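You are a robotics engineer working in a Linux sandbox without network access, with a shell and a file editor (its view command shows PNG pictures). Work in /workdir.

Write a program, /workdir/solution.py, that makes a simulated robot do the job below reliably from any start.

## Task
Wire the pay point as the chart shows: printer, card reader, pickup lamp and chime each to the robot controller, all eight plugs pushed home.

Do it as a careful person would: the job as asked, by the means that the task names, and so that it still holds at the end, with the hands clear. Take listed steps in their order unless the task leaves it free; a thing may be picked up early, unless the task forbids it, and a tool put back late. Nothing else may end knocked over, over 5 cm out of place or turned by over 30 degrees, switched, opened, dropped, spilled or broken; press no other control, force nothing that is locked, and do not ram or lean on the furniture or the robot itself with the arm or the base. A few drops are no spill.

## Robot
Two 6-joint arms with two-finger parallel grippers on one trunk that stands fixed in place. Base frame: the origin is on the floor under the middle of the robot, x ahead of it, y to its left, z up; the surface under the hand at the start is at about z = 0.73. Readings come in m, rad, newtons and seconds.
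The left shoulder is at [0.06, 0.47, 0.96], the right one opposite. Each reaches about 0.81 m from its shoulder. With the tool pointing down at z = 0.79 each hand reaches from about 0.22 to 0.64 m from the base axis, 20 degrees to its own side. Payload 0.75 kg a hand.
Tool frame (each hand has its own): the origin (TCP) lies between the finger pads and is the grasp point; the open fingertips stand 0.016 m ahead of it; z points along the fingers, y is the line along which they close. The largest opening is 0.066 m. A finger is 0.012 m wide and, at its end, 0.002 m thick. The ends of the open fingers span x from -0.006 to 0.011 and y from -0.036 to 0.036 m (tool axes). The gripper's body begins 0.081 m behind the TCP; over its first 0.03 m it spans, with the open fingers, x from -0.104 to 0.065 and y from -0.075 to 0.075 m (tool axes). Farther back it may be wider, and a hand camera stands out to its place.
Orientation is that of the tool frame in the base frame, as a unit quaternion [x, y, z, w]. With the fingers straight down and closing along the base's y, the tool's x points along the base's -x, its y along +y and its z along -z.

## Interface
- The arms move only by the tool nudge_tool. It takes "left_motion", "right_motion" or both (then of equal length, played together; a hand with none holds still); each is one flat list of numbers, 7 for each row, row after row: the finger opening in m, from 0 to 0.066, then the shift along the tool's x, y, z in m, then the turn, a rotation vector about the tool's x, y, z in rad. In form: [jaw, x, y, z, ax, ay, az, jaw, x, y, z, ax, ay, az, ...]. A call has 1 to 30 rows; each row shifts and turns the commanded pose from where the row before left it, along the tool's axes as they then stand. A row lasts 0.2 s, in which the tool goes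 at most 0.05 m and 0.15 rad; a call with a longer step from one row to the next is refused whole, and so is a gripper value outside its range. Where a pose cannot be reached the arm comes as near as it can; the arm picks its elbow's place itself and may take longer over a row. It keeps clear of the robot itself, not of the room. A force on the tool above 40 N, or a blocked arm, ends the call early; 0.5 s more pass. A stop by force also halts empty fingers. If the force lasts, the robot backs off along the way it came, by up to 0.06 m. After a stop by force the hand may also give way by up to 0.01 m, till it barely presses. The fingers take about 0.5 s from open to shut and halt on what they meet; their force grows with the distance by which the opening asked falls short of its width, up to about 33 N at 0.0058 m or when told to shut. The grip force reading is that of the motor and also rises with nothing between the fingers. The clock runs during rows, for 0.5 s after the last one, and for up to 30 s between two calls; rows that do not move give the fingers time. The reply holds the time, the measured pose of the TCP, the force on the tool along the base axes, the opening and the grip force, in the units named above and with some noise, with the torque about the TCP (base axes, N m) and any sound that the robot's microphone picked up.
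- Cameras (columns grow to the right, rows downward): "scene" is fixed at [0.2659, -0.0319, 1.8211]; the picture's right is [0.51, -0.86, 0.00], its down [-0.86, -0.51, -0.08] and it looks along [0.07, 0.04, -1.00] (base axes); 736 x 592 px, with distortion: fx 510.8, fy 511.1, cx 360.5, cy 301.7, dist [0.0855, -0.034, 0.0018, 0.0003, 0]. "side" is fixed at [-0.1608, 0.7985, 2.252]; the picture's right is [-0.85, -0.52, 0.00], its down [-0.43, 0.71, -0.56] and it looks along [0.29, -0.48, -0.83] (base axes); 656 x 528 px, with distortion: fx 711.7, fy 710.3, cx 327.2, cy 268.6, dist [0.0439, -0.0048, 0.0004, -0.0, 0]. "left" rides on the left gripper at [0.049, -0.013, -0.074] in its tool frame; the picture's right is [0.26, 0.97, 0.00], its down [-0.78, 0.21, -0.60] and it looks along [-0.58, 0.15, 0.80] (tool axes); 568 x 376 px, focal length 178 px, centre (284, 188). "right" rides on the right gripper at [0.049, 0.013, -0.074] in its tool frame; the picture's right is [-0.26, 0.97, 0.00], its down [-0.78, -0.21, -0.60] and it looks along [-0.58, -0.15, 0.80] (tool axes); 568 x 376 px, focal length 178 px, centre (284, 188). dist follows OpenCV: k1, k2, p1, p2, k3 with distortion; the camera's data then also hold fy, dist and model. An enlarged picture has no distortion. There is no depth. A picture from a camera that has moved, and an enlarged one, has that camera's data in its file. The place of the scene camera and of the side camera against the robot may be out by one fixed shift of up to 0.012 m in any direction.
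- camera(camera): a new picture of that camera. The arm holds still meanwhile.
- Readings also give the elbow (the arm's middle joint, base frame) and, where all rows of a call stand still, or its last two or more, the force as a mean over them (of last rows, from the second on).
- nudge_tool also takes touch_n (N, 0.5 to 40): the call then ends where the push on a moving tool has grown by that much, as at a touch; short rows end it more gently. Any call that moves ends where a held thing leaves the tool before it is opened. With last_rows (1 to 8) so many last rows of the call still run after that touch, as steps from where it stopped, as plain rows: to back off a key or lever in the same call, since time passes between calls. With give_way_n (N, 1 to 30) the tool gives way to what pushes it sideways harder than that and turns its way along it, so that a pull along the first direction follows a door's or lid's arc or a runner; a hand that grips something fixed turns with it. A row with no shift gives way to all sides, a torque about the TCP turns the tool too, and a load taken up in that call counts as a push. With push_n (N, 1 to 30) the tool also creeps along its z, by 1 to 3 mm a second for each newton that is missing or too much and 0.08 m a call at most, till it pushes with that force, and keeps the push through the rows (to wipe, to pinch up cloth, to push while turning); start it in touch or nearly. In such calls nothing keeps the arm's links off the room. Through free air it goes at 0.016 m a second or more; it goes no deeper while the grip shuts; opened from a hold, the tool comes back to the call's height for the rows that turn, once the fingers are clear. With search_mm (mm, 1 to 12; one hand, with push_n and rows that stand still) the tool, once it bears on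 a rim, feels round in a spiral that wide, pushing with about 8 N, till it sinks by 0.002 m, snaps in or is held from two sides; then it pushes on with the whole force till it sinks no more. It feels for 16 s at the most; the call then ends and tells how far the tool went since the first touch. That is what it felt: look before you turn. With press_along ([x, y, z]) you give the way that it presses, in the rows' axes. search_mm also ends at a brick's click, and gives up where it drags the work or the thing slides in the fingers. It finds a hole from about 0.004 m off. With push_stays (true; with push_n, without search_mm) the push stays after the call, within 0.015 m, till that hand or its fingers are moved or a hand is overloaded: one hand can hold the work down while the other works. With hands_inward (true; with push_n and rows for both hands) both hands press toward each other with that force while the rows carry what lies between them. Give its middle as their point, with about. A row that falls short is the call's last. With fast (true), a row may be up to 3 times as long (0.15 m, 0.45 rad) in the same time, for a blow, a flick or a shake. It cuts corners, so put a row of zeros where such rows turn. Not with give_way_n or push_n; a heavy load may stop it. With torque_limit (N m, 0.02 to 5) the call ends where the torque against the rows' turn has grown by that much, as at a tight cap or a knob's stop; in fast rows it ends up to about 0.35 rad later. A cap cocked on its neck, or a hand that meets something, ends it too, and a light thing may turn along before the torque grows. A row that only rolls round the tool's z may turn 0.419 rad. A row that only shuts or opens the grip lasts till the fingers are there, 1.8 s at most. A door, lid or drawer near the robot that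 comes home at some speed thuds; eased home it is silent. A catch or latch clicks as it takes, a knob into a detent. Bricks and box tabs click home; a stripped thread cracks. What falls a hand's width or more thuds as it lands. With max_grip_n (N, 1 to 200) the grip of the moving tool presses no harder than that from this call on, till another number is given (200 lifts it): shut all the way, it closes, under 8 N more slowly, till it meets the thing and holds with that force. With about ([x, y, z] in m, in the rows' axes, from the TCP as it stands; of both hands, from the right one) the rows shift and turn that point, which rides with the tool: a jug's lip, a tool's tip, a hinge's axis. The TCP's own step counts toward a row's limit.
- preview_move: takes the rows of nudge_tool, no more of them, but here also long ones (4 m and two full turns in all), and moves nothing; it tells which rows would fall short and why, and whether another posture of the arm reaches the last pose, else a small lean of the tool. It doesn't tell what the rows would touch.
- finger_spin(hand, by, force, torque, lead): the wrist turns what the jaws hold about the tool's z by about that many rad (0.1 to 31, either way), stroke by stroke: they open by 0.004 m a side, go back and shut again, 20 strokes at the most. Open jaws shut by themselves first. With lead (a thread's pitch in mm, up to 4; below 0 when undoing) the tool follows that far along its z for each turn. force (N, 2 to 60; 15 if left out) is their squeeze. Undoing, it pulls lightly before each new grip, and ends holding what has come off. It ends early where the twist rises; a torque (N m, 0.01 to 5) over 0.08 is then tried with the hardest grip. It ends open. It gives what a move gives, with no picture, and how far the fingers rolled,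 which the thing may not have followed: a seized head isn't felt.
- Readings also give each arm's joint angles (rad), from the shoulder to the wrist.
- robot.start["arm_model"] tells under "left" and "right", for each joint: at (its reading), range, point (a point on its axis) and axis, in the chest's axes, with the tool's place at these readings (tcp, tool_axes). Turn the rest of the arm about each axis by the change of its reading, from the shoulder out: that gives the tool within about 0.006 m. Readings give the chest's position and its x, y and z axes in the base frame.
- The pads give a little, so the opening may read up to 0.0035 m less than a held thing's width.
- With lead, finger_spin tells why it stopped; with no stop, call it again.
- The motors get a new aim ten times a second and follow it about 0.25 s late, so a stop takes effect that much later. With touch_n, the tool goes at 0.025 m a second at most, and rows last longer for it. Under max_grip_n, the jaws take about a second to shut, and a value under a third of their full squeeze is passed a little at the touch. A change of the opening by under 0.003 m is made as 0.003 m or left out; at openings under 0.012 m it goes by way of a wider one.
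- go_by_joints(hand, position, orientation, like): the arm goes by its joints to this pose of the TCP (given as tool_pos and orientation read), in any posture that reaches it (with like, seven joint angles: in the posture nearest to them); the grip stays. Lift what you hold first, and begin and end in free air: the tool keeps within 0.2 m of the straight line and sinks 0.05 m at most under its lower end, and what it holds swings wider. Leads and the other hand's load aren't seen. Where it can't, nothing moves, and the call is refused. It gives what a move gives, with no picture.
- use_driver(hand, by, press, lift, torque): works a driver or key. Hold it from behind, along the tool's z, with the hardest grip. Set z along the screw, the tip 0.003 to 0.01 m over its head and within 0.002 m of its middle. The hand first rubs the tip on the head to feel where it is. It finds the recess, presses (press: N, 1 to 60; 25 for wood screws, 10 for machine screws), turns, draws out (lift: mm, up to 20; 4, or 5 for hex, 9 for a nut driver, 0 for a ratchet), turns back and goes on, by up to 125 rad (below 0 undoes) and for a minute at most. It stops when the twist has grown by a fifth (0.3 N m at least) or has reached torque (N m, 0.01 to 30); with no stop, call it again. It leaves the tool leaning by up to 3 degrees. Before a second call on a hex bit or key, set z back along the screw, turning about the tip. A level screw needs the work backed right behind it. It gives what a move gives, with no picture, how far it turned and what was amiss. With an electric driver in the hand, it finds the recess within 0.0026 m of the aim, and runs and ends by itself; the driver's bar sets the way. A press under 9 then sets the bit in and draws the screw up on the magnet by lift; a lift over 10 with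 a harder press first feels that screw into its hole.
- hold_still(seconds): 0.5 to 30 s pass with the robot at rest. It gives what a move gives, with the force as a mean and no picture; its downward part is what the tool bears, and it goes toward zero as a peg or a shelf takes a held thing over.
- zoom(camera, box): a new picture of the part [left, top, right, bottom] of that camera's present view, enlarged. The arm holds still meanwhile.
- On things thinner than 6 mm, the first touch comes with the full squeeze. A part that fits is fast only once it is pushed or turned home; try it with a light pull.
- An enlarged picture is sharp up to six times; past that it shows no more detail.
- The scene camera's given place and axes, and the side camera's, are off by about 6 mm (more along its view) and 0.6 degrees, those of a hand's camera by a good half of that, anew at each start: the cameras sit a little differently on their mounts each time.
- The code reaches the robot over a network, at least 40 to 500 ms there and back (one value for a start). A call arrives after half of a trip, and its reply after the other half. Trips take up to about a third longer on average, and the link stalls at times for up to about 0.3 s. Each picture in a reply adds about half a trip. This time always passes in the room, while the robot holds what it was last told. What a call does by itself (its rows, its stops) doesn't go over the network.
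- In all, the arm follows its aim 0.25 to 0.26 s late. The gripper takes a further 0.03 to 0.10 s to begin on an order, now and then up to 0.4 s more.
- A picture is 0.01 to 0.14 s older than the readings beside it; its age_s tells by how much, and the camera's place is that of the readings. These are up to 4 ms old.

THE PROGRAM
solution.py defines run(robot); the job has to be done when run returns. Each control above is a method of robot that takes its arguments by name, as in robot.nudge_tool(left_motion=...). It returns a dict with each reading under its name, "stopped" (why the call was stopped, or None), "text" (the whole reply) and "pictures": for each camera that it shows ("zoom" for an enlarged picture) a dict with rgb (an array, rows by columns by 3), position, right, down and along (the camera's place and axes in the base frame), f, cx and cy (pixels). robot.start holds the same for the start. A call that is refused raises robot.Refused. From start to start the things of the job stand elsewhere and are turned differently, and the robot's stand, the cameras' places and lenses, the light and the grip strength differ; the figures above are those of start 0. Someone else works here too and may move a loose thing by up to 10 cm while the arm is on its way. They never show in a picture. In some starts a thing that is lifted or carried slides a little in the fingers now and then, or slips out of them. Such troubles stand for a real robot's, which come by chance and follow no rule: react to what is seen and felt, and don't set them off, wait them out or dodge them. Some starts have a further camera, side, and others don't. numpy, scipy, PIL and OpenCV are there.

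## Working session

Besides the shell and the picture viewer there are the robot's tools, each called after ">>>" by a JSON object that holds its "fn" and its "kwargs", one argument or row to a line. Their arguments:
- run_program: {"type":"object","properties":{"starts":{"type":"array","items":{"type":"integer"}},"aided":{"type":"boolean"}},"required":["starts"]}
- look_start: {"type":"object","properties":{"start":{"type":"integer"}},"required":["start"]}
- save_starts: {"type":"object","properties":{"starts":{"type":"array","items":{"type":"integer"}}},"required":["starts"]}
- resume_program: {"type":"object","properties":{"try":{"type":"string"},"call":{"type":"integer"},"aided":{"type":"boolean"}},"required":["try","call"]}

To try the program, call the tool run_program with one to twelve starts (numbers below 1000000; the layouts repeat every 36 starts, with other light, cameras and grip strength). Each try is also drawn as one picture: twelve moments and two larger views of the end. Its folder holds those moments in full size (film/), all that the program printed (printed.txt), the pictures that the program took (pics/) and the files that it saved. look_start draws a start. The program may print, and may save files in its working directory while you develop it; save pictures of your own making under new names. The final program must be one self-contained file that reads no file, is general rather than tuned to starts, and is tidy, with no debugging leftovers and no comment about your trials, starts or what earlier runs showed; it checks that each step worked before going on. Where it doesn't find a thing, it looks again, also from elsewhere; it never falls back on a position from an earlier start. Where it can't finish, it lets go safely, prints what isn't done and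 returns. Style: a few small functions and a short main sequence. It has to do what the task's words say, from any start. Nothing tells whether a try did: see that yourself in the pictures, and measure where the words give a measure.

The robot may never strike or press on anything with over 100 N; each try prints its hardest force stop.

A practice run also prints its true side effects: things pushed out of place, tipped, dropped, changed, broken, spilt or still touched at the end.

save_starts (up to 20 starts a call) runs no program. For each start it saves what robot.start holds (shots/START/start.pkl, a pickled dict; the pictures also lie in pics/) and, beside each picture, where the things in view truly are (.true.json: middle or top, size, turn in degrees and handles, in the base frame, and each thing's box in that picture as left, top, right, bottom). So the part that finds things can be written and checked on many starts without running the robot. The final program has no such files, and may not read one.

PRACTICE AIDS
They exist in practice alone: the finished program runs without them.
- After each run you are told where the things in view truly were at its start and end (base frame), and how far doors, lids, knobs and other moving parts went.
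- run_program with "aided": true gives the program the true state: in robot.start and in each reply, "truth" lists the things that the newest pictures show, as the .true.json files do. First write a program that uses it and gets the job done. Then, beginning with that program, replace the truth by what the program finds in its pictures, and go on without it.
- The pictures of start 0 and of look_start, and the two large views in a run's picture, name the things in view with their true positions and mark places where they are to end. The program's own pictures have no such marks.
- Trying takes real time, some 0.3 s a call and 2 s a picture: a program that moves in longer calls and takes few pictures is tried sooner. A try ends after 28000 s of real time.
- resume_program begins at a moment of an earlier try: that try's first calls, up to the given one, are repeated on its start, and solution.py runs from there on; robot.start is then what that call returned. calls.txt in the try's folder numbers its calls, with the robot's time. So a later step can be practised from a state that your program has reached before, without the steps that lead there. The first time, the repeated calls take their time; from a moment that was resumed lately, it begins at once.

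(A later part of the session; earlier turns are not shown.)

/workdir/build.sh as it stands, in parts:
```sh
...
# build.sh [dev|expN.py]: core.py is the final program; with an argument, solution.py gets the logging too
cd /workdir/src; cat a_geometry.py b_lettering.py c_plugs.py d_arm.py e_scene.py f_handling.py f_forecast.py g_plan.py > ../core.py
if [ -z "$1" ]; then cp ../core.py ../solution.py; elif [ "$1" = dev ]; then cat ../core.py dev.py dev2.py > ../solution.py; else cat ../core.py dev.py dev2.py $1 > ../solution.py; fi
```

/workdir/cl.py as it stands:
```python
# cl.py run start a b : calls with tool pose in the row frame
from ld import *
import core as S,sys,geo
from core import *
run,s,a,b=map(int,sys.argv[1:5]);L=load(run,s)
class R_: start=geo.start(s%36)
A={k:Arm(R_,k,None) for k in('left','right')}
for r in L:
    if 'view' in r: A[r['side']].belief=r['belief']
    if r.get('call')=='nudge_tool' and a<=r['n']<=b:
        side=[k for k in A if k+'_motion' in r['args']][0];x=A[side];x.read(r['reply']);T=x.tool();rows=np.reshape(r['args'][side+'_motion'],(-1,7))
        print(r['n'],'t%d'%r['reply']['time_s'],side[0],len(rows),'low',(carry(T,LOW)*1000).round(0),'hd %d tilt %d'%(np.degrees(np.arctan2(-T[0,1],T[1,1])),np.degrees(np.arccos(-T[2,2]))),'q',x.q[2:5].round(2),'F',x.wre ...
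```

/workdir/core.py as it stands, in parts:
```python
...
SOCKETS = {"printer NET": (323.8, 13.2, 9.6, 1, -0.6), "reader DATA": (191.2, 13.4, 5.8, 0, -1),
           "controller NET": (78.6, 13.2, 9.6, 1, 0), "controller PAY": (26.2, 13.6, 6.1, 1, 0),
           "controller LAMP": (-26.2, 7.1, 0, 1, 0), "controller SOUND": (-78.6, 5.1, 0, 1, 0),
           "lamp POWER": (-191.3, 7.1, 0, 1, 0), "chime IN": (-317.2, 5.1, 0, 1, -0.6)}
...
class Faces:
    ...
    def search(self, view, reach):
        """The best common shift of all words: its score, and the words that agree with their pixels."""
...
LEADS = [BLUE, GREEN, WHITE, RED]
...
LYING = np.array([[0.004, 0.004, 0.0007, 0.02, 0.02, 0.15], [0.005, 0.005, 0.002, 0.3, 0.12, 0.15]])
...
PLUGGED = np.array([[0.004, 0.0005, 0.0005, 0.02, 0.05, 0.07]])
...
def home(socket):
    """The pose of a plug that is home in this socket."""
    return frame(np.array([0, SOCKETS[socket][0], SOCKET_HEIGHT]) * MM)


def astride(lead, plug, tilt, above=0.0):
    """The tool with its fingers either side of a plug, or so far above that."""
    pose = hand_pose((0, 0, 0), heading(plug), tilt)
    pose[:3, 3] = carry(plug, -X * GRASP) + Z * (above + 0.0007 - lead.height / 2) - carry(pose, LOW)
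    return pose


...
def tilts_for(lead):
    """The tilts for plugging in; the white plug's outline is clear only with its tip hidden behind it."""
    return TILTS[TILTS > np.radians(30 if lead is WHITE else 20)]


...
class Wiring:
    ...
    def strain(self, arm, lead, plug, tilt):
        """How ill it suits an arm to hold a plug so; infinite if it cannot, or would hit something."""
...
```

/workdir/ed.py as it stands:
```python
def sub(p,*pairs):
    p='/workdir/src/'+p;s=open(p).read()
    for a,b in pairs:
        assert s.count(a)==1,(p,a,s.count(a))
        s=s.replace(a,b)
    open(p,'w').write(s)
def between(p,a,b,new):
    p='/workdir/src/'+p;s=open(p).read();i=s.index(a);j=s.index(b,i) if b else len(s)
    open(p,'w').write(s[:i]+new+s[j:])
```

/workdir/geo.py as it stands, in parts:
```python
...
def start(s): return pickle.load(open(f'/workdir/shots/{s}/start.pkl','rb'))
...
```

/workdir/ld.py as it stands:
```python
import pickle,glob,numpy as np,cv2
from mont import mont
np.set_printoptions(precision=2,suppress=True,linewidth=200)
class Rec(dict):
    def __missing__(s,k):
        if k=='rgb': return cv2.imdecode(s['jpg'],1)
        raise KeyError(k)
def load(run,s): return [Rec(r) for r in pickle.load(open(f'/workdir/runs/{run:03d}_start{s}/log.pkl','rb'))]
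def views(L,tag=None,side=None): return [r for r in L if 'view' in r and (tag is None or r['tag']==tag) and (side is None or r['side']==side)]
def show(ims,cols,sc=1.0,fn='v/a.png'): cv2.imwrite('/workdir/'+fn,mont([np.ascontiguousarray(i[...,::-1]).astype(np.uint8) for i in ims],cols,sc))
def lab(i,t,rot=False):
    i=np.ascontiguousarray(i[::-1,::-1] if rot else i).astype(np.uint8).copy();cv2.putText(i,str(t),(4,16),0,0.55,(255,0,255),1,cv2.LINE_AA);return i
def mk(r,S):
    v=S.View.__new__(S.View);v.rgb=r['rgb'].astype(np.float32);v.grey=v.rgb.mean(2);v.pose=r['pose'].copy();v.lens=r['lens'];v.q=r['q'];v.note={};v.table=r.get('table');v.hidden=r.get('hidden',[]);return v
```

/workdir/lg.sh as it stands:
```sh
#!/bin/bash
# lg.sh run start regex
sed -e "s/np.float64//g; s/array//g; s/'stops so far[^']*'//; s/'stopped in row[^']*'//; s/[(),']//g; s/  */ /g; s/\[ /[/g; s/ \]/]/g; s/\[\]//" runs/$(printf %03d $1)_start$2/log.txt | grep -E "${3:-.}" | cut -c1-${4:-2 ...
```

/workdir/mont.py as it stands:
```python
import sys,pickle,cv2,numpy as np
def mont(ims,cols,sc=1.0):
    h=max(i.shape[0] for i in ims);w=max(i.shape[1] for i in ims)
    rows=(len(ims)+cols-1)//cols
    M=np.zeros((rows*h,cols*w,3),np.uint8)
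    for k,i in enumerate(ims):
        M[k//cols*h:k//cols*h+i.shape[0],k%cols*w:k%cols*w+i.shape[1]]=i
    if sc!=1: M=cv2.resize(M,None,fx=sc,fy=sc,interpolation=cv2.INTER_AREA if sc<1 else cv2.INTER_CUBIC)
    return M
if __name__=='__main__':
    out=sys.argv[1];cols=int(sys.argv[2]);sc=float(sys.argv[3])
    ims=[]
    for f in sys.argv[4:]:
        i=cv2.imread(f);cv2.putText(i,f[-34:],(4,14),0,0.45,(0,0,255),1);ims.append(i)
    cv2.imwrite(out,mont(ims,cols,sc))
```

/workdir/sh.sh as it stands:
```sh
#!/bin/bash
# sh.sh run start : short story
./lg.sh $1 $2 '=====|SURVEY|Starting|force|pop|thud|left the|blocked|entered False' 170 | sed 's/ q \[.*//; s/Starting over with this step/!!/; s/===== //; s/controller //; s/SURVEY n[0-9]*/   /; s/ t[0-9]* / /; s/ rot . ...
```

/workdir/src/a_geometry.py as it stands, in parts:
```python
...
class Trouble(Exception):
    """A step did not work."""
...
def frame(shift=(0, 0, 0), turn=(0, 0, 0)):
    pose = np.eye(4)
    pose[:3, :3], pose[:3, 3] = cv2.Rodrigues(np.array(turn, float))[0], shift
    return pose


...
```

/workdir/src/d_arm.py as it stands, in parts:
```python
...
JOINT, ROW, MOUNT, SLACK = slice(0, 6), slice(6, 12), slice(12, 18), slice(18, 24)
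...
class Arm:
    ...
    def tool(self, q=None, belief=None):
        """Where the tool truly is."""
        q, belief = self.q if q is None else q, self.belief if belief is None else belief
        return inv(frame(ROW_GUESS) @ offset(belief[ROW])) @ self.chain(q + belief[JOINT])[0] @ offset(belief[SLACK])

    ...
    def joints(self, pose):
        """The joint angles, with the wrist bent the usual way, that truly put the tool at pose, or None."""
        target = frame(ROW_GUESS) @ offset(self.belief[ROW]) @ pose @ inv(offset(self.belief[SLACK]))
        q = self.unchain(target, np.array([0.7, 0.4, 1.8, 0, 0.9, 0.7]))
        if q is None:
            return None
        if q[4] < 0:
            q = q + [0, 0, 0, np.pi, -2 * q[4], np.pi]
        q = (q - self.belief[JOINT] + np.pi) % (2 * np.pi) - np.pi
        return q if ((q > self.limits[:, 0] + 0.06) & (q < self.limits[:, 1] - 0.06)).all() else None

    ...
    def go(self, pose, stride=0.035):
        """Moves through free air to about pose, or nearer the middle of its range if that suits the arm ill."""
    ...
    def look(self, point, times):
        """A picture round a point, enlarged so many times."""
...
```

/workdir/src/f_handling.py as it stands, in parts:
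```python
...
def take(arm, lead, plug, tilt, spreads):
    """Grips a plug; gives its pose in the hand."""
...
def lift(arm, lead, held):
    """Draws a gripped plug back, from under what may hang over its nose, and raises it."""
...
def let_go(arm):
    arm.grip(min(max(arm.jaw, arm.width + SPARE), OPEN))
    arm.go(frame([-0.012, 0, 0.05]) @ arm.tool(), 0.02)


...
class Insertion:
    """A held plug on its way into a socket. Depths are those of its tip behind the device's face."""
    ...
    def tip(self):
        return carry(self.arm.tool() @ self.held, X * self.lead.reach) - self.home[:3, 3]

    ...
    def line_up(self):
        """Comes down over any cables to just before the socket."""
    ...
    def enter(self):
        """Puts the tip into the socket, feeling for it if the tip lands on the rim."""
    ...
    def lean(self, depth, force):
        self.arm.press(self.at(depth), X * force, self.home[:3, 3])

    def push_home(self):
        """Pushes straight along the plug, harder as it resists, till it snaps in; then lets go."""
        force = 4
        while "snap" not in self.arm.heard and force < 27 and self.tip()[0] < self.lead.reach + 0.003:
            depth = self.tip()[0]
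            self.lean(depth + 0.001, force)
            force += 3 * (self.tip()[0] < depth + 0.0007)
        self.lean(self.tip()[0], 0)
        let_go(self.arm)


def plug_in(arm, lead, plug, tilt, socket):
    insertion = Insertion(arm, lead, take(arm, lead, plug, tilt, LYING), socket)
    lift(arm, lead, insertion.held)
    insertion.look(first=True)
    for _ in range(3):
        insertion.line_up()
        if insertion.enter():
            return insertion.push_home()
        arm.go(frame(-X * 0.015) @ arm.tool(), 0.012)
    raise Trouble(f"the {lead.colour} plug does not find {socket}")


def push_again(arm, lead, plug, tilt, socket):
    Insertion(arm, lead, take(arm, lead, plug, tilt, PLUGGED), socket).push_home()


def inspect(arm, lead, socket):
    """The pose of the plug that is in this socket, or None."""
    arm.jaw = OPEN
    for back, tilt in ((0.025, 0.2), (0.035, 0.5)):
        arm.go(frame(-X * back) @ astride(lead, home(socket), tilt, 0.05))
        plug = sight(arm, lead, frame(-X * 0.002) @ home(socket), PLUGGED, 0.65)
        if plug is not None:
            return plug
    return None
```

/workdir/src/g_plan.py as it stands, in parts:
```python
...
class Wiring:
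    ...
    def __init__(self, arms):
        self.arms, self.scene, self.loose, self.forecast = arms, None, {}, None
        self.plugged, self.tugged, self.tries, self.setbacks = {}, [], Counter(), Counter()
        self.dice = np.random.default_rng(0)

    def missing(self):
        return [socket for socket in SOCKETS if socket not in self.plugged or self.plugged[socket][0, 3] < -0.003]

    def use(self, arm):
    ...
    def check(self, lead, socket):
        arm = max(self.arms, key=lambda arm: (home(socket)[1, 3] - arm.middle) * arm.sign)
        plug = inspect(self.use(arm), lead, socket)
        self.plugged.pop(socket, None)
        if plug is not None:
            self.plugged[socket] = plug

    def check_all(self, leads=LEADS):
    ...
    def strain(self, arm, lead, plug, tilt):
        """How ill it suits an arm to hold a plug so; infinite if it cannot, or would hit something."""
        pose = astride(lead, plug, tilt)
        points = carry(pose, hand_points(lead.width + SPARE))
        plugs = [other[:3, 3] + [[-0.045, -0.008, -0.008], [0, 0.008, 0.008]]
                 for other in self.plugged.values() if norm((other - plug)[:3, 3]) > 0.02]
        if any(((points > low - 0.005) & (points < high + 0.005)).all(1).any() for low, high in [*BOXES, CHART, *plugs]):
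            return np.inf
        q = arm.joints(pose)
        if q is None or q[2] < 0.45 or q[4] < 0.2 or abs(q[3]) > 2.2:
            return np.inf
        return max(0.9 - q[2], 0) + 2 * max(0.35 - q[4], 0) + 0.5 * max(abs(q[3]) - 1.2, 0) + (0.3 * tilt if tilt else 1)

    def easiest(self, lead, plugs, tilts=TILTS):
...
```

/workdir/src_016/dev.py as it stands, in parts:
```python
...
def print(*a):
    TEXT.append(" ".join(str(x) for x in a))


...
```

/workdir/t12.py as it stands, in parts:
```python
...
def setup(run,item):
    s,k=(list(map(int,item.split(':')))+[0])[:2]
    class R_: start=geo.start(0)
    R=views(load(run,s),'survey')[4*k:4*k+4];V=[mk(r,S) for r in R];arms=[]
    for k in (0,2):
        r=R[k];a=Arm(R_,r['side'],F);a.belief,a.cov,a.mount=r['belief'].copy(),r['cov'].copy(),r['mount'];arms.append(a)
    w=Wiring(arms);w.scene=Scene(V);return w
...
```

```bash
cd /workdir; for s in 169 177 173; do echo "--- $s"; ./sh.sh 19 $s 150; done
```

```text
--- 169
    b:-111 21 -10-82 180 -10 g:-97 -34 5-79 -198 5 w:-168 386 28-92 241 24 r:-209 -391 -31-125 -249 -32
relay n28 L white -92 241 24 -200 -3 0 tilt 16
 STOP 41 stopped in row 5 L hand: the held thing left the tool; the commanded pose is now the measured one
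!!: the L hand was stopped: stopped in row 5 left hand: the held thing left the tool; the commanded pose is now the measured one.
    b:-83 181 -9-111 21 -10 g:-97 -35 5-79 -198 6 w:-168 385 27-119 231 27 r:-209 -391 -31-125 -249 -32
relay n52 L white -119 231 27 -200 -3 0 tilt 16
    b:-108 177 5-113 23 -2 g:-97 -35 5-78 -197 5 w:-174 -29 -27C-181 350 61 r:-209 -391 -31-125 -249 -33
plug_in n82 L blue -113 23 -2 NET tilt 32
    b:-110 177 -14 g:-96 -33 6-79 -198 6 w:-173 -28 -28C-180 353 58 r:-209 -391 -31-125 -249 -33
plug_in n137 L blue -110 177 -14 printer NET tilt 22
    g:-96 -33 6-78 -197 5 w:-167 -18 -82-65 427 60 r:-209 -392 -31-125 -249 -31
plug_in n190 R green -96 -33 6 SOUND tilt 22
    g:-79 -199 6 w:-166 -20 -79-65 427 60 r:-209 -391 -31-125 -249 -31
plug_in n242 L white -65 427 60 reader DATA tilt 32
    g:-79 -199 6 w:-172 -48 -91 r:-209 -392 -31-125 -249 -33
plug_in n294 R red -125 -249 -33 LAMP tilt 22
    g:-83 -200 -2 w:-172 -47 -91C-167 -32 -103 r:-213 -356 -86
plug_in n354 R green -83 -200 -2 chime IN tilt 22
    w:-172 -48 -92-166 -38 -97 r:-212 -358 -84
plug_in n414 R red -212 -358 -84 lamp POWER tilt 22
    w:-172 -48 -93-167 -36 -98
relay n466 R white -172 -48 -93 -130 26 0 tilt 10
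!!: the white plug is not where it was seen.
    w:-172 -48 -92-167 -37 -98
tug n490 L -166 4 90 [0. 0.06 0.]
    w:-144 -17 -90
relay n515 R white -144 -17 -90 -95 26 0 tilt 10
    w:-48 1 -30
tug n544 L -99 32 150 [-0.08 0. 0.]
    w:-124 -35 -60
relay n569 R white -124 -35 -60 -130 26 0 tilt 10
    w:-80 -15 -33
plug_in n600 R white -80 -15 -33 PAY tilt 38
--- 177
    b:-123 76 18-72 -81 17 g:-84 -20 21-28 -174 20 w:-70 252 -10-42 416 -8 r:-92 -281 366 -413 36
relay n27 L white -70 252 -10 -200 116 0 tilt 10
    b:-123 76 17-73 -79 20 g:-84 -18 20-28 -174 19 w:-197 103 -28-92 375 22 r:-92 -281 365 -413 36
relay n55 R green -28 -174 19 -165 -257 0 tilt 26
    b:-123 76 18-72 -81 17 g:-85 -19 22-163 -256 -6 w:-197 103 -28-92 375 23 r:6 -413 36-92 -281 36
plug_in n84 R green -85 -19 22 SOUND tilt 32
    b:-122 76 18-73 -80 18C g:-162 -263 -29 w:-197 103 -28-92 375 23 r:5 -413 36-92 -281 36
plug_in n140 L white -92 375 23 reader DATA tilt 32
    b:-122 76 18-73 -81 16C g:-162 -263 -30 w:-196 96 -30 r:5 -413 37-92 -281 37
plug_in n183 L blue -122 76 18 printer NET tilt 22
    b:-99 -15 -63 g:-162 -265 -35 w:-196 96 -32 r:6 -413 36-92 -281 37
relay n235 R red -92 -281 37 -130 -86 0 tilt 10
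    b:-99 -14 -63 g:-162 -265 -36 w:-196 96 -31 r:-133 -74 33-37 -379 -30
plug_in n267 L blue -99 -14 -63 NET tilt 22
    g:-162 -264 -36 w:-196 95 -31 r:-133 -74 33-37 -379 -29
plug_in n324 L white -196 95 -31 PAY tilt 32
    g:-162 -264 -36 r:-133 -74 33-37 -379 -29
plug_in n374 R red -37 -379 -29 lamp POWER tilt 22
    g:-160 -268 -43 r:-133 -75 15
plug_in n418 L red -133 -75 15 LAMP tilt 26
!!: the L hand cannot reach [-0.02 -0.03 0.05].
 STOP 455 stopped in row 9 L hand: the held thing left the tool; the commanded pose is now the measured one
    g:-160 -267 -43
push_again n474 L red -3 -25 -2 LAMP tilt 32
 STOP 494 stopped in row 7 L hand: the arm was blocked; the commanded pose is now the measured one
!!: the L hand was stopped: stopped in row 7 left hand: the arm was blocked; the commanded pose is now the measured one.
 HEARD 495 nudge_tool [heard: pop]
    g:-160 -268 -43 r:-86 -25 6
tug n521 L -141 -32 180 [-0.08 0. 0.]
    g:-160 -268 -42 r:-167 -10 31
plug_in n546 R green -160 -268 -42 chime IN tilt 22
    r:-163 -10 50
plug_in n598 L red -163 -10 50 LAMP tilt 26
   
push_again n677 L white -3 27 -13 PAY tilt 32
--- 173
    b:-148 -62 -24-80 87 -24 g:-72 -44 21-14 -198 21 w:-30 415 -11-59 255 -9 r:-103 -242 -12-137 -403 -12
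relay n28 L blue -80 87 -24 -165 233 0 tilt 10
    b:-162 238 20-149 -62 -29C g:-72 -45 21-14 -198 21 w:-30 415 -10-59 255 -7 r:-103 -242 -12-137 -404 -12
relay n57 R red -137 -404 -12 -200 -311 0 tilt 10
    b:-162 239 20-149 -61 -27C g:-72 -44 21-14 -198 21 w:-30 415 -9-61 254 -10 r:-203 -310 2-103 -243 -14
relay n85 R green -72 -44 21 -95 -138 0 tilt 10
    b:-163 239 30-162 -97 -35C g:-92 -142 -7-26 -138 52 w:-29 415 -9-59 255 -8 r:-203 -310 1-103 -242 -14
tug n115 R -78 -195 -150 [0. -0.06 0.]
    b:-163 239 30-161 -97 -31C g:-81 -143 -7-19 -196 49 w:-60 253 -12-30 416 -9 r:-203 -310 0-104 -242 -15C
relay n138 L white -60 253 -12 -95 26 0 tilt 22
    b:-163 239 32-162 -97 -34C g:-81 -145 -13-19 -196 49 w:-91 15 -18-80 346 46 r:-203 -310 1-104 -242 -16C
plug_in n167 L white -80 346 46 reader DATA tilt 32
    b:-163 239 32-161 -97 -31C g:-81 -143 -7-19 -196 49 w:-93 15 -18 r:-203 -310 1-104 -242 -16C
plug_in n220 R white -93 15 -18 PAY tilt 32
    b:-163 239 32-162 -97 -34C g:-81 -145 -13-19 -195 50 r:-203 -310 0-104 -242 -16C
relay n271 R green -19 -195 50 -165 -257 0 tilt 32
    b:-163 239 32-162 -98 -40C g:-170 -257 1-82 -144 -3 r:-104 -243 -17-202 -310 1
plug_in n300 R green -170 -257 1 chime IN tilt 22
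    b:-163 -112 -37C-163 239 33 g:-69 -144 -2 r:-202 -310 1-104 -242 -17C
relay n349 R green -69 -144 -2 -130 -168 0 tilt 10
    b:-163 239 36-195 -139 -50C g:-102 -166 -3 r:-104 -242 -16-202 -310 1
relay n378 L blue -163 239 36 -95 263 0 tilt 10
    b:-197 -136 -80C-94 269 30 g:-99 -164 -5 r:-202 -309 1-104 -242 -16C
relay n407 R green -99 -164 -5 -165 -168 0 tilt 10
    b:-216 -148 -81C-96 266 39 g:-121 -166 0 r:-104 -242 -16-202 -310 1
tug n433 R -225 -95 100 [0. 0.06 0.]
    b:-215 -86 -74-93 264 17 g:-121 -168 0 r:-104 -243 -17-202 -310 2
plug_in n458 L blue -215 -86 -74 NET tilt 32
    b:-93 263 4 g:-121 -167 1 r:-203 -310 0-104 -242 -16
plug_in n513 L blue -93 263 4 printer NET tilt 22
    g:-121 -168 0 r:-104 -243 -17-202 -309 1
plug_in n565 R red -104 -243 -17 LAMP tilt 22
    g:-90 -172 -43 r:-198 -328 -60
plug_in n606 R green -90 -172 -43 SOUND tilt 22
    r:-199 -333 -78
plug_in n661 R red -199 -333 -78 lamp POWER tilt 22
```

```bash
cd /workdir && ./lg.sh 19 177 '=====|looked|Starting|lined|entered|STOP|lean|HEARD|INSPECT|pinched' 170 | sed -n '/n418/,/n521/p;/n598/,$p'; python cl.py 19 177 444 457;  python cl.py 19 177 478 497
```

```text
===== plug_in n418 t999 left red -133 -75 15 controller LAMP tilt 26 q [0.87 1.12 0.7 -0.39 1.07 1.06]
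 pinched n431 miss [-2.98 -2.12 1.61] w 11.3 grip 33.2
 looked n436 tip [-160. -50.77 31.05] rot [8. 8. 267.] F [-0.6 0.5 -1.7] w 11.3 slip [-1.6 1.3 13.]
 looked n439 tip [-56.71 -6.5 43.96] rot [-21. -7. -4.] F [3.3 -4.5 -1.] w 11.5 slip [-1.7 1.4 3.5]
 looked n443 tip [-16.33 -4.53 1.61] rot [-3. -10. -10.] F [-3.7 3.9 0.3] w 11.5 slip [-1.7 1.6 -0.4]
 lined n445 tip [-3.29 -0.48 0.13] rot [2. 0. -2.] F [-4.2 4.1 1.2] w 11.5 slip [-1.7 1.6 -0.4]
 STOP 447 stopped in row 3 left hand: it sank and bears again or is held from two sides; the commanded pose is now th
 looked n448 tip [3.43 -0.4 1.49] rot [11. -42. -8.] F [-1.7 2.7 2.4] w 11.5 slip [-2.7 3.7 -85.2]
 entered True n448 tip [3.43 -0.4 1.49] rot [11. -42. -8.] F [-1.7 2.7 2.4] w 11.5 slip [-2.7 3.7 -85.2]
 lean 4 n449 tip [3. 0.05 1.89] rot [3. -3. -4.] F [-5.6 2.9 -2.8] w 11.5 slip [-2.7 3.7 -85.2]
 lean 7 n450 tip [3.24 -0.07 1.55] rot [6. 4. 1.] F [-10.3 1.7 3.6] w 11.5 slip [-2.7 3.7 -85.2]
 lean 10 n451 tip [3.33 -0.2 1.57] rot [6. 4. -1.] F [-11.1 1.3 2.3] w 11.5 slip [-2.7 3.7 -85.2]
 lean 13 n452 tip [3.91 -0.3 -0.46] rot [3. 1. -2.] F [-12.5 -1.5 0.8] w 11.5 slip [-2.7 3.7 -85.2]
 lean 16 n453 tip [4.42 -0.35 -0.71] rot [-1. -1. 2.] F [-14.9 -0.5 -1.5] w 11.5 slip [-2.7 3.7 -85.2]
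 HEARD 454 nudge_tool [heard: snap]
 lean 19 n454 tip [8.68 0.07 -0.24] rot [-7. -10. -3.] F [-12.5 -6.7 -0.9] w 11.5 slip [-2.7 3.7 -85.2]
Starting over with this step: the left hand cannot reach [-0.02 -0.03 0.05].
 STOP 455 stopped in row 9 left hand: the held thing left the tool; the commanded pose is now the measured one
 INSPECT n469 lamp POWER [-0.2 0.3 0.6 -2.1 -34. -0.7]
 INSPECT n474 controller LAMP [-3.3 0.6 0.3 4.1 -80. -50.6]
===== push_again n474 t1118 left red -3 -25 -2 controller LAMP tilt 32 q [0.89 1.05 0.87 -0.54 0.94 1.21]
 pinched n486 miss [0.06 -0.89 -0.95] w 11.7 grip 32.8
 lean 4 n487 tip [5. -0.39 0.66] rot [4. 1. -12.] F [-6.5 2.2 -0.6] w 11.5 slip [0. 0. 0.]
 lean 7 n488 tip [5.03 -0.35 0.59] rot [3. -1. -4.] F [-6.8 0. -0.1] w 11.5 slip [0. 0. 0.]
 lean 10 n489 tip [5.16 -0.42 0.48] rot [-1. -1. 3.] F [-10.2 1.8 -0.9] w 11.5 slip [0. 0. 0.]
 lean 13 n490 tip [5.79 -0.14 0.6] rot [1. -2. 2.] F [-11.4 0.5 1.1] w 11.5 slip [0. 0. 0.]
 lean 16 n491 tip [8.28 0.04 0.4] rot [2. -5. -4.] F [-14.6 -1.1 0.] w 11.5 slip [0. 0. 0.]
 lean 16 n492 tip [8.28 -0.08 0.38] rot [4. -4. -6.] F [-18.3 1.2 -0.4] w 11.5 slip [0. 0. 0.]
 lean 19 n493 tip [8.51 -0.11 0.31] rot [4. -1. -0.] F [-21.8 3.3 2.] w 11.5 slip [0. 0. 0.]
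 STOP 494 stopped in row 7 left hand: the arm was blocked; the commanded pose is now the measured one
Starting over with this step: the left hand was stopped: stopped in row 7 left hand: the arm was blocked; the commanded pose is now the measured one.
 HEARD 495 nudge_tool [heard: pop]
 INSPECT n512 lamp POWER [0. 0.1 0.6 2.2 -40.1 0.5]
 INSPECT n521 controller LAMP None
===== plug_in n598 t1369 left red -163 -10 50 controller LAMP tilt 26 q [0.87 1.11 0.71 -0.39 1.06 1.07]
 pinched n611 miss [2.73 3.14 2.88] w 11.5 grip 33.1
 looked n616 tip [-177.99 0.06 36.3] rot [16. -15. 899.] F [0.2 0.3 -1.6] w 11.5 slip [-0.4 1.7 -1.]
 looked n619 tip [-57.26 -6.23 41.02] rot [-11. 5. -5.] F [3.8 -4.6 -0.8] w 11.5 slip [-0.5 1.7 0.1]
 looked n623 tip [-14.98 -3.7 2.78] rot [-4. -8. -9.] F [-3.8 4.5 0.1] w 11.5 slip [-0.6 1.8 -0.1]
 lined n626 tip [-1.58 0.71 -1.24] rot [7. 3. 7.] F [-4.1 4.4 0.7] w 11.5 slip [-0.6 1.8 -0.1]
 STOP 628 stopped in row 3 left hand: it sank and bears again or is held from two sides; the commanded pose is now th
 HEARD 628 nudge_tool [heard: snap]
 entered True n628 tip [8.85 -0.02 -0.38] rot [26. 59. -27.] F [-3.1 4.3 -3.3] w 11.5 slip [-0.6 1.8 -0.1]
 lean 0 n629 tip [9.6 0.29 -0.25] rot [13. -2. -3.] F [1.5 -3. 7.7] w 11.5 slip [-0.6 1.8 -0.1]
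 INSPECT n636 controller LAMP [-0.4 0.6 0.9 3.5 14.7 -51.1]
 INSPECT n641 chime IN [0.6 0.1 0. -0.9 -38.7 -2.2]
 INSPECT n644 lamp POWER [-0.2 0.2 0.7 1.5 -38. 3.5]
 INSPECT n648 controller SOUND [-0.4 0.4 1. 1. -22.5 7.]
 INSPECT n656 controller LAMP [-0.6 0.6 1.1 4.1 15.2 -50.4]
 INSPECT n660 controller PAY [-3. 1.1 1.3 -20.4 12.3 -236.1]
 INSPECT n663 controller NET [-0.8 0.1 1.3 -20.3 5.1 -67.9]
 INSPECT n666 reader DATA [-0.2 -0.1 0.6 -15.4 -29.3 -6.9]
 INSPECT n669 printer NET [-0.2 0.5 0.1 40.7 -57.2 9.4]
===== push_again n677 t1515 left white -3 27 -13 controller PAY tilt 32 q [0.83 0.9 1.18 -0.6 0.78 1.26]
 pinched n689 miss [-0.08 -0.37 -1.04] w 15.8 grip 32.7
 lean 4 n691 tip [5.07 -0.09 1.26] rot [-0. 3. -5.] F [-5.7 2.2 -0.2] w 15.8 slip [0. 0. 0.]
 lean 7 n692 tip [5.18 -0.15 1.14] rot [1. 1. -4.] F [-7.5 0.1 1.] w 15.8 slip [0. 0. 0.]
 lean 10 n693 tip [6.66 0.02 1.15] rot [3. -0. 5.] F [-10.6 2.7 1.1] w 15.8 slip [0. 0. 0.]
 lean 10 n694 tip [7.61 -0.12 1.18] rot [3. -1. 1.] F [-11.5 -0.3 0.9] w 15.8 slip [0. 0. 0.]
 lean 10 n695 tip [7.78 -0.15 1.16] rot [2. -1. 2.] F [-13.7 3. 3.7] w 15.8 slip [0. 0. 0.]
 lean 13 n696 tip [7.9 -0.12 1.03] rot [3. 1. -0.] F [-17. 4.3 3.8] w 15.8 slip [0. 0. 0.]
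 lean 16 n697 tip [8.01 -0.04 0.92] rot [2. 1. 0.] F [-18.8 -1.4 1.8] w 15.8 slip [0. 0. 0.]
 lean 19 n698 tip [8.02 -0.05 0.93] rot [2. 0. 0.] F [-19.4 2.1 2.] w 15.8 slip [0. 0. 0.]
 lean 22 n699 tip [8.28 0.13 0.73] rot [5. 1. -4.] F [-24.2 2.2 0.1] w 15.8 slip [0. 0. 0.]
 lean 25 n700 tip [8.41 0.1 0.62] rot [5. 1. -5.] F [-27.3 2. 0.9] w 15.8 slip [0. 0. 0.]
 lean 0 n701 tip [8.02 0.51 1.1] rot [-3. -1. 8.] F [-4.3 1. 5.8] w 15.8 slip [0. 0. 0.]
 INSPECT n708 controller PAY [-1.1 -0. 1.3 -22.4 52.4 -51.4]
 INSPECT n713 chime IN [0.5 0.1 0.1 -0.5 -27.5 -2.7]
 INSPECT n716 lamp POWER [-0. 0.1 0.6 -3.1 -40.1 3.8]
 INSPECT n719 controller SOUND [-0.5 0.4 1. 2.2 -25.3 7.4]
 INSPECT n725 controller LAMP [-0.6 0.5 1. 1.2 19. -49.]
 INSPECT n729 controller PAY [-1.2 0. 1.3 -24.6 54.4 -50.5]
 INSPECT n732 controller NET [-0.8 0.1 1.3 -19.1 4. -66.8]
 INSPECT n735 reader DATA [-0.5 -0.2 0.6 -8.3 -18.6 -5.6]
 INSPECT n738 printer NET [-0. 0.5 -0.2 36.7 -51.5 8.2]
444 t1045 l 4 low [-36. -27.  37.] hd 0 tilt 25 q [ 0.84 -0.41  1.02] F [-4.  4.  0.] w12 
445 t1046 l 2 low [-33. -27.  37.] hd 0 tilt 25 q [ 0.82 -0.41  1.02] F [-4.  4.  1.] w12 
446 t1048 l 3 low [-30. -27.  37.] hd 0 tilt 25 q [ 0.78 -0.4   1.05] F [-9.  9.  5.] w12 
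447 t1052 l 3 low [-26. -26.  36.] hd 0 tilt 23 q [ 0.7  -0.35  1.1 ] F [-2.  3.  2.] w12 stopped in row 3 (left hand): it sank and bears again, or is
449 t1056 l 14 low [-27. -26.  38.] hd 0 tilt 21 q [ 0.65 -0.3   1.15] F [-6.  3. -3.] w12 
450 t1059 l 8 low [-26. -26.  38.] hd 0 tilt 20 q [ 0.62 -0.29  1.17] F [-10.   2.   4.] w12 
451 t1061 l 6 low [-26. -26.  38.] hd 0 tilt 20 q [ 0.62 -0.29  1.17] F [-11.   1.   2.] w12 
452 t1063 l 7 low [-26. -26.  36.] hd 0 tilt 21 q [ 0.63 -0.29  1.16] F [-12.  -2.   1.] w12 
453 t1065 l 6 low [-25. -27.  35.] hd 0 tilt 21 q [ 0.63 -0.3   1.15] F [-15.  -0.  -2.] w12 
454 t1067 l 7 low [-21. -26.  36.] hd 0 tilt 21 q [ 0.63 -0.3   1.14] F [-12.  -7.  -1.] w12 
455 t1070 l 13 low [-28.  18.  42.] hd 4 tilt 24 q [ 1.01 -0.4   0.98] F [-0. -1. -0.] w0 stopped in row 9 (left hand): the held thing left the tool; 
456 t1071 l 3 low [-33.  12.  42.] hd 4 tilt 24 q [ 1.01 -0.4   0.98] F [-2.  1. -0.] w18 
457 t1073 l 4 low [-37.  18.  82.] hd 5 tilt 23 q [ 1.02 -0.39  1.06] F [ 3. -4. -1.] w18 
480 t1131 l 4 low [-20. -23.  59.] hd -3 tilt 32 q [ 0.95 -0.52  0.91] F [-1.  3.  1.] w31 
483 t1133 l 2 low [-22. -21.  42.] hd -2 tilt 31 q [ 0.94 -0.52  0.91] F [-3.  4.  1.] w31 
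484 t1134 l 2 low [-23. -26.  37.] hd -2 tilt 32 q [ 0.93 -0.54  0.89] F [-1.  2.  1.] w31 
485 t1135 l 2 low [-22. -26.  36.] hd -2 tilt 32 q [ 0.94 -0.55  0.88] F [ 1. -2.  0.] w31 
486 t1137 l 3 low [-23. -26.  35.] hd -2 tilt 32 q [ 0.94 -0.54  0.89] F [-2.  3.  3.] w12 
487 t1140 l 12 low [-23. -26.  35.] hd 0 tilt 31 q [ 0.9  -0.54  0.93] F [-6.  2. -1.] w12 
488 t1142 l 6 low [-23. -26.  35.] hd 0 tilt 32 q [ 0.89 -0.54  0.93] F [-7.  0. -0.] w12 
489 t1144 l 6 low [-23. -27.  35.] hd 0 tilt 32 q [ 0.89 -0.54  0.94] F [-10.   2.  -1.] w12 
490 t1146 l 8 low [-22. -26.  35.] hd 0 tilt 32 q [ 0.89 -0.54  0.94] F [-11.   0.   1.] w12 
491 t1149 l 8 low [-20. -26.  34.] hd 0 tilt 32 q [ 0.88 -0.54  0.93] F [-15.  -1.   0.] w12 
492 t1151 l 5 low [-20. -26.  34.] hd 0 tilt 32 q [ 0.88 -0.54  0.94] F [-18.   1.  -0.] w12 
493 t1152 l 5 low [-20. -26.  35.] hd 0 tilt 32 q [ 0.87 -0.54  0.94] F [-22.   3.   2.] w12 
494 t1154 l 7 low [-20. -26.  35.] hd 0 tilt 31 q [ 0.86 -0.53  0.95] F [-1.  2.  3.] w12 stopped in row 7 (left hand): the arm was blocked; the comma
495 t1157 l 11 low [-107.  -23.   26.] hd 0 tilt 31 q [ 1.26 -0.66  0.85] F [ 1. -4. -2.] w12 
496 t1158 l 2 low [-108.  -24.   33.] hd 0 tilt 31 q [ 1.26 -0.65  0.86] F [ 1. -1. -2.] w12 
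497 t1160 l 3 low [-106.  -28.   27.] hd 0 tilt 32 q [ 1.26 -0.66  0.83] F [-1.  3.  1.] w12 
```

```bash
cd /workdir && cat > t30.py <<'E'
import re,glob,sys,numpy as np,collections,geo
np.set_printoptions(precision=2,suppress=True,linewidth=200)
num=lambda s:np.array(s.split(),float)
R=[];E={}
for f in sorted(sum([glob.glob('runs/%03d_*/log.txt'%int(r)) for r in sys.argv[1].split(',')],[])):
    force=None;s=int(f.split('start')[1].split('/')[0])
    for l in open(f):
        if l.startswith('====='): force=0 if 'plug_in' in l else None
        m=re.search(r'lean (\d+)',l)
        if m and force is not None: force=max(force,int(m.group(1)))
        m=re.search(r'INSPECT n\d+ (\w+ \w+) \[([^\]]*)\]',l)
        if m:
            v=num(m.group(2));E[s,m.group(1)]=v
            if force is not None: R.append((m.group(1),force,v[0],v[4],v[5]));force=None
for k in sorted({r[0] for r in R}):
    T=np.array([r[1:] for r in R if r[0]==k]);firm=T[:,0]>=10
    A=np.c_[np.ones(len(T)),~firm,abs(T[:,3])/100];c=np.linalg.lstsq(A,T[:,1],rcond=None)[0]
    print('%-17s'%k,'firm',firm.sum(),np.percentile(T[firm,1],[0,50,100]),'soft',(~firm).sum(),np.percentile(T[~firm,1],[0,50,100]) if (~firm).any() else '','fit',c,'res %.2f'%(T[:,1]-A@c).std())
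for key in [(147,'controller PAY'),(150,'reader DATA'),(153,'controller PAY'),(155,'reader DATA'),(156,'reader DATA'),(156,'controller PAY'),(159,'reader DATA'),(159,'printer NET'),(152,'controller NET'),(173,'controller NET'),(158,'lamp POWER')]: print(key,E[key][[0,4,5]])
for k in ('controller PAY','reader DATA','controller NET'): print(k,np.sort([v[0] for (s,n),v in E.items() if n==k and 143<s<180]))
print(np.array(geo.start(0)['arm_model']['left']['range']))
E
python t30.py 15,16,17,18,19; head -c 700 $(ls shots/0/pics/*.true.json | head -1)
```

```text
chime IN          firm 38 [-0.3  0.8  1.2] soft 0  fit [0.69 0.   0.49] res 0.32
controller LAMP   firm 15 [-1.  -0.2  0.4] soft 22 [-1.   -0.05  0.4 ] fit [ 0.12 -0.2  -1.08] res 0.33
controller NET    firm 37 [-1.5 -0.6 -0.1] soft 1 [-1.5 -1.5 -1.5] fit [-0.43 -1.05 -0.45] res 0.27
controller PAY    firm 36 [-1.8  -0.95 -0.5 ] soft 3 [-1.5 -1.1 -1.1] fit [-0.79 -0.42 -0.65] res 0.29
controller SOUND  firm 38 [-1.1 -0.1  0.3] soft 0  fit [ 0.02  0.   -1.29] res 0.32
lamp POWER        firm 18 [-1.4  -0.15  0.3 ] soft 20 [-1.2  -0.35  0.1 ] fit [-0.22 -0.24 -0.24] res 0.41
printer NET       firm 36 [-0.4  0.6  1.2] soft 2 [-0.3  0.2  0.7] fit [ 0.69 -0.4  -1.83] res 0.31
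reader DATA       firm 29 [-2.1 -0.9 -0.4] soft 10 [-1.8 -1.1 -0.4] fit [-0.69 -0.37 -0.78] res 0.32
(147, 'controller PAY') [-0.4  3.  -1.9]
(150, 'reader DATA') [-1.9 19.  -3.9]
(153, 'controller PAY') [ -1.7  29.9 -81.9]
(155, 'reader DATA') [ -1.5 -15.6  -9.1]
(156, 'reader DATA') [ -1.4  -1.8 -78.4]
(156, 'controller PAY') [ -1.4 -38.3  -3.7]
(159, 'reader DATA') [-1.3 -9.3 -1. ]
(159, 'printer NET') [ -1.5 -10.7 102.3]
(152, 'controller NET') [-1.6  1.6 -5.3]
(173, 'controller NET') [ -1.3  20.  -61.6]
(158, 'lamp POWER') [ -1.3 -41.1  -2.9]
controller PAY [-1.7 -1.6 -1.4 -1.4 -1.4 -1.4 -1.3 -1.2 -1.2 -1.2 -1.1 -1.1 -1.  -1.  -1.  -0.9 -0.9 -0.9 -0.7 -0.7 -0.7 -0.6 -0.5 -0.4]
reader DATA [-1.9 -1.7 -1.6 -1.5 -1.4 -1.3 -1.3 -1.1 -1.1 -1.1 -1.1 -1.  -0.9 -0.9 -0.8 -0.8 -0.8 -0.8 -0.8 -0.7 -0.6 -0.5 -0.5 -0.4]
controller NET [-1.6 -1.3 -1.3 -1.3 -1.2 -1.2 -1.1 -1.1 -1.  -1.  -0.9 -0.9 -0.8 -0.8 -0.8 -0.7 -0.7 -0.7 -0.6 -0.6 -0.5 -0.2 -0.1  0. ]
[[-3.05  3.05]
 [-1.82  1.22]
 [ 0.    0.  ]
 [ 0.03  3.11]
 [-3.05  3.05]
 [-1.83  2.2 ]
 [-3.05  3.05]]
{"time_s": 0.0, "things": [{"name": "blue lead", "centre": [0.364, 0.039, 0.733], "corners": [[0.313, 0.099, 0.732], [0.353, -0.037, 0.732], [0.47, -0.019, 0.737], [0.43, 0.14, 0.737]], "top_z": 0.737, "box": [206, 101, 283, 164]}, {"name": "blue plug", "centre": [0.494, -0.013, 0.737], "size": [0.015, 0.014, 0.053], "yaw": -76.0, "tilt": 90, "foot_top_z": [0.73, 0.744]}, {"name": "blue plug", "centre": [0.454, 0.146, 0.737], "size": [0.015, 0.014, 0.053], "yaw": -76.0, "tilt": 90, "foot_top_z": [0.73, 0.744], "box": [275, 164, 281, 181]}, {"name": "white lead", "centre": [0.367, 0.383, 0.733], "corners": [[0.301, 0.345, 0.732], [0.388, 0.264, 0.736], [0.487, 0.395, 0.736], [0.38, 0.46, 0.73
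```

```bash
cd /workdir && python - <<'E'
from ld import *
L=load(19,177)
for r in L:
    if r.get('call')=='nudge_tool' and r['n'] in (454,455):
        print(r['n']);print((np.reshape(r['args']['left_motion'],(-1,7))*1000).round(1)[[0,1,-2]]);print(r['reply']['text'][:900])
E
cat > t31.py <<'E'
# which arm and tilt the planner would choose for each socket, by the row's offset
from t12 import *
w=setup(19,'177')
for off in (-0.15,-0.1,-0.05,0,0.05):
    for a in w.arms: a.belief[ROW]=[-0.01,off+0.04,0,0,0,0];a.belief[JOINT]=0;a.belief[SLACK]=0
    print('row y',off)
    for lead in LEADS:
        for s in lead.sockets:
            o=[]
            for a in w.arms:
                for t in tilts_for(lead):
                    c=w.strain(a,lead,home(s),t)
                    if c<np.inf: o.append('%s%d:%.2f(%.2f)'%(a.side[0],np.degrees(t)+.1,c,a.joints(astride(lead,home(s),t))[1]))
            if 'controller' in s: print('  %-17s'%s,*o)
E
python t31.py
```

```text
454
[[ 0.  -2.7  2.3  0.8 -2.4 -1.8 -2.7]
 [ 0.  -2.7  2.2  0.8 -2.3 -1.9 -2.8]
 [ 0.   0.  -0.   0.  -0.   0.  -0. ]]
time_s: 1067.3
left_tool_pos: [0.5221, 0.0265, 0.7824]
left_orientation: [-0.022, 0.983, -0.004, 0.181]
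left_ft_force: [-12.5, -6.7, -0.9]
left_mean force: [-12.39, -5.87, -0.41]
left_torque: [0.02, 0.31, -0.02]
left_width: 0.0115
left_grip_force: 32.6
left_joint angles: [0.848, 1.143, 0.0, 0.634, -0.297, 1.136, 0.984]
left_elbow: [0.257, 0.247, 1.0302]
right_tool_pos: [0.317, -0.3867, 1.0545]
right_orientation: [-0.118, 0.992, 0.029, 0.04]
right_ft_force: [-0.9, 0.5, -1.1]
right_mean force: [0.07, -0.1, 0.25]
right_torque: [-0.01, 0.04, 0.04]
right_width: 0.0655
right_grip_force: 0.1
right_joint angles: [0.279, -0.351, 0.0, 1.951, 0.047, 1.456, 0.037]
right_elbow: [0.0151, -0.4832, 1.2619]
left joints allow a turn about the tool's z of: [4.014, -1.92]
chest position: [-0.0003, 0.0002, 0.96]
chest axes: [[1.0, 0.0, 0.0004], [0.0, 1.0, 0.0], [-0.0004, 0.0, 1.0]]
heard: snap
455
[[ 0.   6.9  0.3 -2.7 -5.2  2.3 -0.2]
 [ 0.   7.   0.4 -2.6 -4.1  1.5 -0.2]
 [ 0.   6.9  0.4 -2.7  3.8 -1.6  0.1]]
time_s: 1070.2
left_tool_pos: [0.5141, 0.0703, 0.7883]
left_orientation: [-0.067, 0.977, 0.013, 0.202]
left_ft_force: [-0.2, -0.8, -0.1]
left_torque: [-0.02, 0.0, 0.01]
left_width: 0.0
left_grip_force: 25.8
left_joint angles: [0.829, 0.951, 0.0, 1.009, -0.403, 0.979, 1.159]
left_elbow: [0.248, 0.2639, 1.0862]
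right_tool_pos: [0.317, -0.3866, 1.0546]
right_orientation: [-0.118, 0.992, 0.029, 0.04]
right_ft_force: [0.2, -0.1, -0.5]
right_torque: [0.03, 0.02, -0.01]
right_width: 0.0655
right_grip_force: 0.0
right_joint angles: [0.279, -0.351, 0.0, 1.951, 0.047, 1.456, 0.037]
right_elbow: [0.0151, -0.4832, 1.2619]
left joints allow a turn about the tool's z of: [4.189, -1.745]
chest position: [-0.0, 0.0002, 0.96]
chest axes: [[1.0, 0.0, 0.0], [0.0, 1.0, 0.0], [0.0, 0.0, 1.0]]
stopped in row 9 (left hand): the held thing left the tool; the commanded pose is now the measured one
row y -0.15
  controller NET    r22:0.12(0.95) r26:0.14(0.93) r32:0.17(0.90) r38:0.20(0.88)
  controller SOUND  r22:0.12(0.64) r26:0.14(0.63) r32:0.17(0.61) r38:0.22(0.61)
  controller PAY    r32:0.17(0.78) r38:0.20(0.77)
  controller LAMP   r22:0.12(0.72) r26:0.14(0.71) r32:0.17(0.69) r38:0.20(0.68)
row y -0.1
  controller NET    r22:0.40(1.15) r26:0.30(1.10) r32:0.19(1.05) r38:0.20(1.02)
  controller SOUND  r22:0.12(0.72) r26:0.14(0.70) r32:0.17(0.68) r38:0.20(0.68)
  controller PAY    r32:0.17(0.89) r38:0.20(0.87)
  controller LAMP   r22:0.12(0.82) r26:0.14(0.80) r32:0.17(0.78) r38:0.20(0.77)
row y -0.05
  controller NET    l22:0.32(1.11) l26:0.23(1.07) l32:0.17(1.02) l38:0.20(1.00)
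  controller SOUND  r22:0.12(0.81) r26:0.14(0.79) r32:0.17(0.77) r38:0.20(0.76)
  controller PAY    r32:0.17(1.04) r38:0.20(1.01)
  controller LAMP   r22:0.12(0.94) r26:0.14(0.91) r32:0.17(0.88) r38:0.20(0.87)
row y 0
  controller NET    l22:0.12(0.93) l26:0.14(0.91) l32:0.17(0.88) l38:0.20(0.86)
  controller SOUND  r22:0.12(0.93) r26:0.14(0.91) r32:0.17(0.88) r38:0.20(0.86)
  controller PAY    l32:0.17(1.03) l38:0.20(1.00)
  controller LAMP   r22:0.35(1.13) r26:0.25(1.08) r32:0.17(1.03) r38:0.20(1.00)
row y 0.05
  controller NET    l22:0.12(0.81) l26:0.14(0.79) l32:0.17(0.77) l38:0.20(0.76)
  controller SOUND  r22:0.32(1.11) r26:0.23(1.07) r32:0.17(1.02) r38:0.20(1.00)
  controller PAY    l32:0.17(0.88) l38:0.20(0.87)
  controller LAMP   l22:0.37(1.14) l26:0.27(1.09) l32:0.17(1.04) l38:0.20(1.01)
```

```bash
cd /workdir && cp -r src src_019 && python - <<'E'
from ed import *
between('f_handling.py','    def push_home','def inspect(','''    def push_home(self):
        """Pushes straight along the plug, harder as it resists, till it snaps in; then seats it firmly."""
        force = 4
        while "snap" not in self.arm.heard and force < 27 and self.tip()[0] < self.lead.reach - 0.0005:
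            depth = self.tip()[0]
            self.lean(depth + 0.001, force)
            force += 3 * (self.tip()[0] < depth + 0.0007)
        for further, force in ((0.001, 12), (0.001, 17), (0, 0)):
            self.lean(self.tip()[0] + further, force)


def plug_in(arm, lead, plug, tilt, socket):
    """Takes a plug from the table to its socket. Once it is in there, it is let go of and never pulled."""
    insertion = Insertion(arm, lead, take(arm, lead, plug, tilt, LYING), socket)
    lift(arm, lead, insertion.held)
    insertion.look(first=True)
    for _ in range(3):
        insertion.line_up()
        if insertion.enter():
            with suppress(Trouble):
                insertion.push_home()
            return let_go(arm)
        arm.go(frame(-X * 0.015) @ arm.tool(), 0.012)
    raise Trouble(f"the {lead.colour} plug does not find {socket}")


def push_again(arm, lead, plug, tilt, socket):
    """Pushes home a plug that is in its socket already."""
    with suppress(Trouble):
        Insertion(arm, lead, take(arm, lead, plug, tilt, PLUGGED), socket).push_home()
    let_go(arm)


''')
sub('d_arm.py',('''((q > self.limits[:, 0] + 0.06) & (q < self.limits[:, 1] - 0.06))''','''((q > self.limits[:, 0] + 0.02) & (q < self.limits[:, 1] - 0.02))'''))
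sub('g_plan.py',
('''        if q is None or q[2] < 0.45 or q[4] < 0.2 or abs(q[3]) > 2.2:
            return np.inf
        return max(0.9 - q[2], 0) + 2 * max(0.35 - q[4], 0) + 0.5 * max(abs(q[3]) - 1.2, 0) + (0.3 * tilt if tilt else 1)
''','''        if q is None or q[1] > 1.16 or q[2] < 0.45 or abs(q[3]) > 2.2 or q[4] < 0.2:
            return np.inf
        beyond_ease = np.maximum([q[1] - 1.04, 0.9 - q[2], abs(q[3]) - 1.2, 0.35 - q[4]], 0)
        return beyond_ease @ [6, 1, 0.5, 2] + (0.3 * tilt if tilt else 1)
'''),
('''        self.plugged, self.tugged, self.tries, self.setbacks = {}, [], Counter(), Counter()
        self.dice = np.random.default_rng(0)

    def missing(self):
        return [socket for socket in SOCKETS if socket not in self.plugged or self.plugged[socket][0, 3] < -0.003]
''','''        self.plugged, self.deepest, self.tugged = {}, dict.fromkeys(SOCKETS, -0.001), []
        self.tries, self.setbacks, self.dice = Counter(), Counter(), np.random.default_rng(0)

    def seated(self, socket):
        """Whether the socket's plug is in and has not crept back; after two further pushes, that is its cable's pull."""
        least = self.deepest[socket] - 0.001 if self.tries["push", socket] < 2 else -0.0025
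        return socket in self.plugged and self.plugged[socket][0, 3] > least

    def missing(self):
        return [socket for socket in SOCKETS if not self.seated(socket)]
'''),
('''            self.plugged[socket] = plug
''','''            self.plugged[socket], self.deepest[socket] = plug, max(plug[0, 3], self.deepest[socket])
'''))
E
./build.sh dev; python t31.py | sed -n 6,25p; python t12.py 19 177,169 | cut -c1-200
```

```text
row y -0.1
  controller NET    r22:1.09(1.15) r26:0.67(1.10) r32:0.26(1.05) r38:0.20(1.02)
  controller SOUND  r22:0.12(0.72) r26:0.14(0.70) r32:0.17(0.68) r38:0.20(0.68)
  controller PAY    r32:0.17(0.89) r38:0.20(0.87)
  controller LAMP   r22:0.12(0.82) r26:0.14(0.80) r32:0.17(0.78) r38:0.20(0.77)
row y -0.05
  controller NET    l22:0.76(1.11) l26:0.40(1.07) l32:0.17(1.02) l38:0.20(1.00)
  controller SOUND  r22:0.12(0.81) r26:0.14(0.79) r32:0.17(0.77) r38:0.20(0.76)
  controller PAY    r32:0.17(1.04) r38:0.20(1.01)
  controller LAMP   r22:0.12(0.94) r26:0.14(0.91) r32:0.17(0.88) r38:0.20(0.87)
row y 0
  controller NET    l22:0.12(0.93) l26:0.14(0.91) l32:0.17(0.88) l38:0.20(0.86)
  controller SOUND  r22:0.12(0.93) r26:0.14(0.91) r32:0.17(0.88) r38:0.20(0.86)
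  controller PAY    l32:0.17(1.03) l38:0.20(1.00)
  controller LAMP   r22:0.87(1.13) r26:0.49(1.08) r32:0.17(1.03) r38:0.20(1.00)
row y 0.05
  controller NET    l22:0.12(0.81) l26:0.14(0.79) l32:0.17(0.77) l38:0.20(0.76)
  controller SOUND  r22:0.76(1.11) r26:0.40(1.07) r32:0.17(1.02) r38:0.20(1.00)
  controller PAY    l32:0.17(0.88) l38:0.20(0.87)
  controller LAMP   l22:0.96(1.14) l26:0.56(1.09) l32:0.17(1.04) l38:0.20(1.01)
177 16.9s g>b | gL bL(1.2) bR wR(0.9) wL(2.0) rL(0.2) gR(0.4) rR(1.9) | move PAY -2.27; move IN -1.44; move NETp -0.54; free PAY -0.47;      relay left (-70 252 -10) (-200 116 0) 10
169 17.1s b>w g>r r>g w>b | bR gL wR(0.4) bL(0.4) wL(1.0) rL(0.7) gR(0.4) rR(0.4) | move PAY -0.73; plug NET 0.00; plug SOUND 0.00; move DATA 0.12;      relay left (-92 241 24) (-200 -3 0) 22
```

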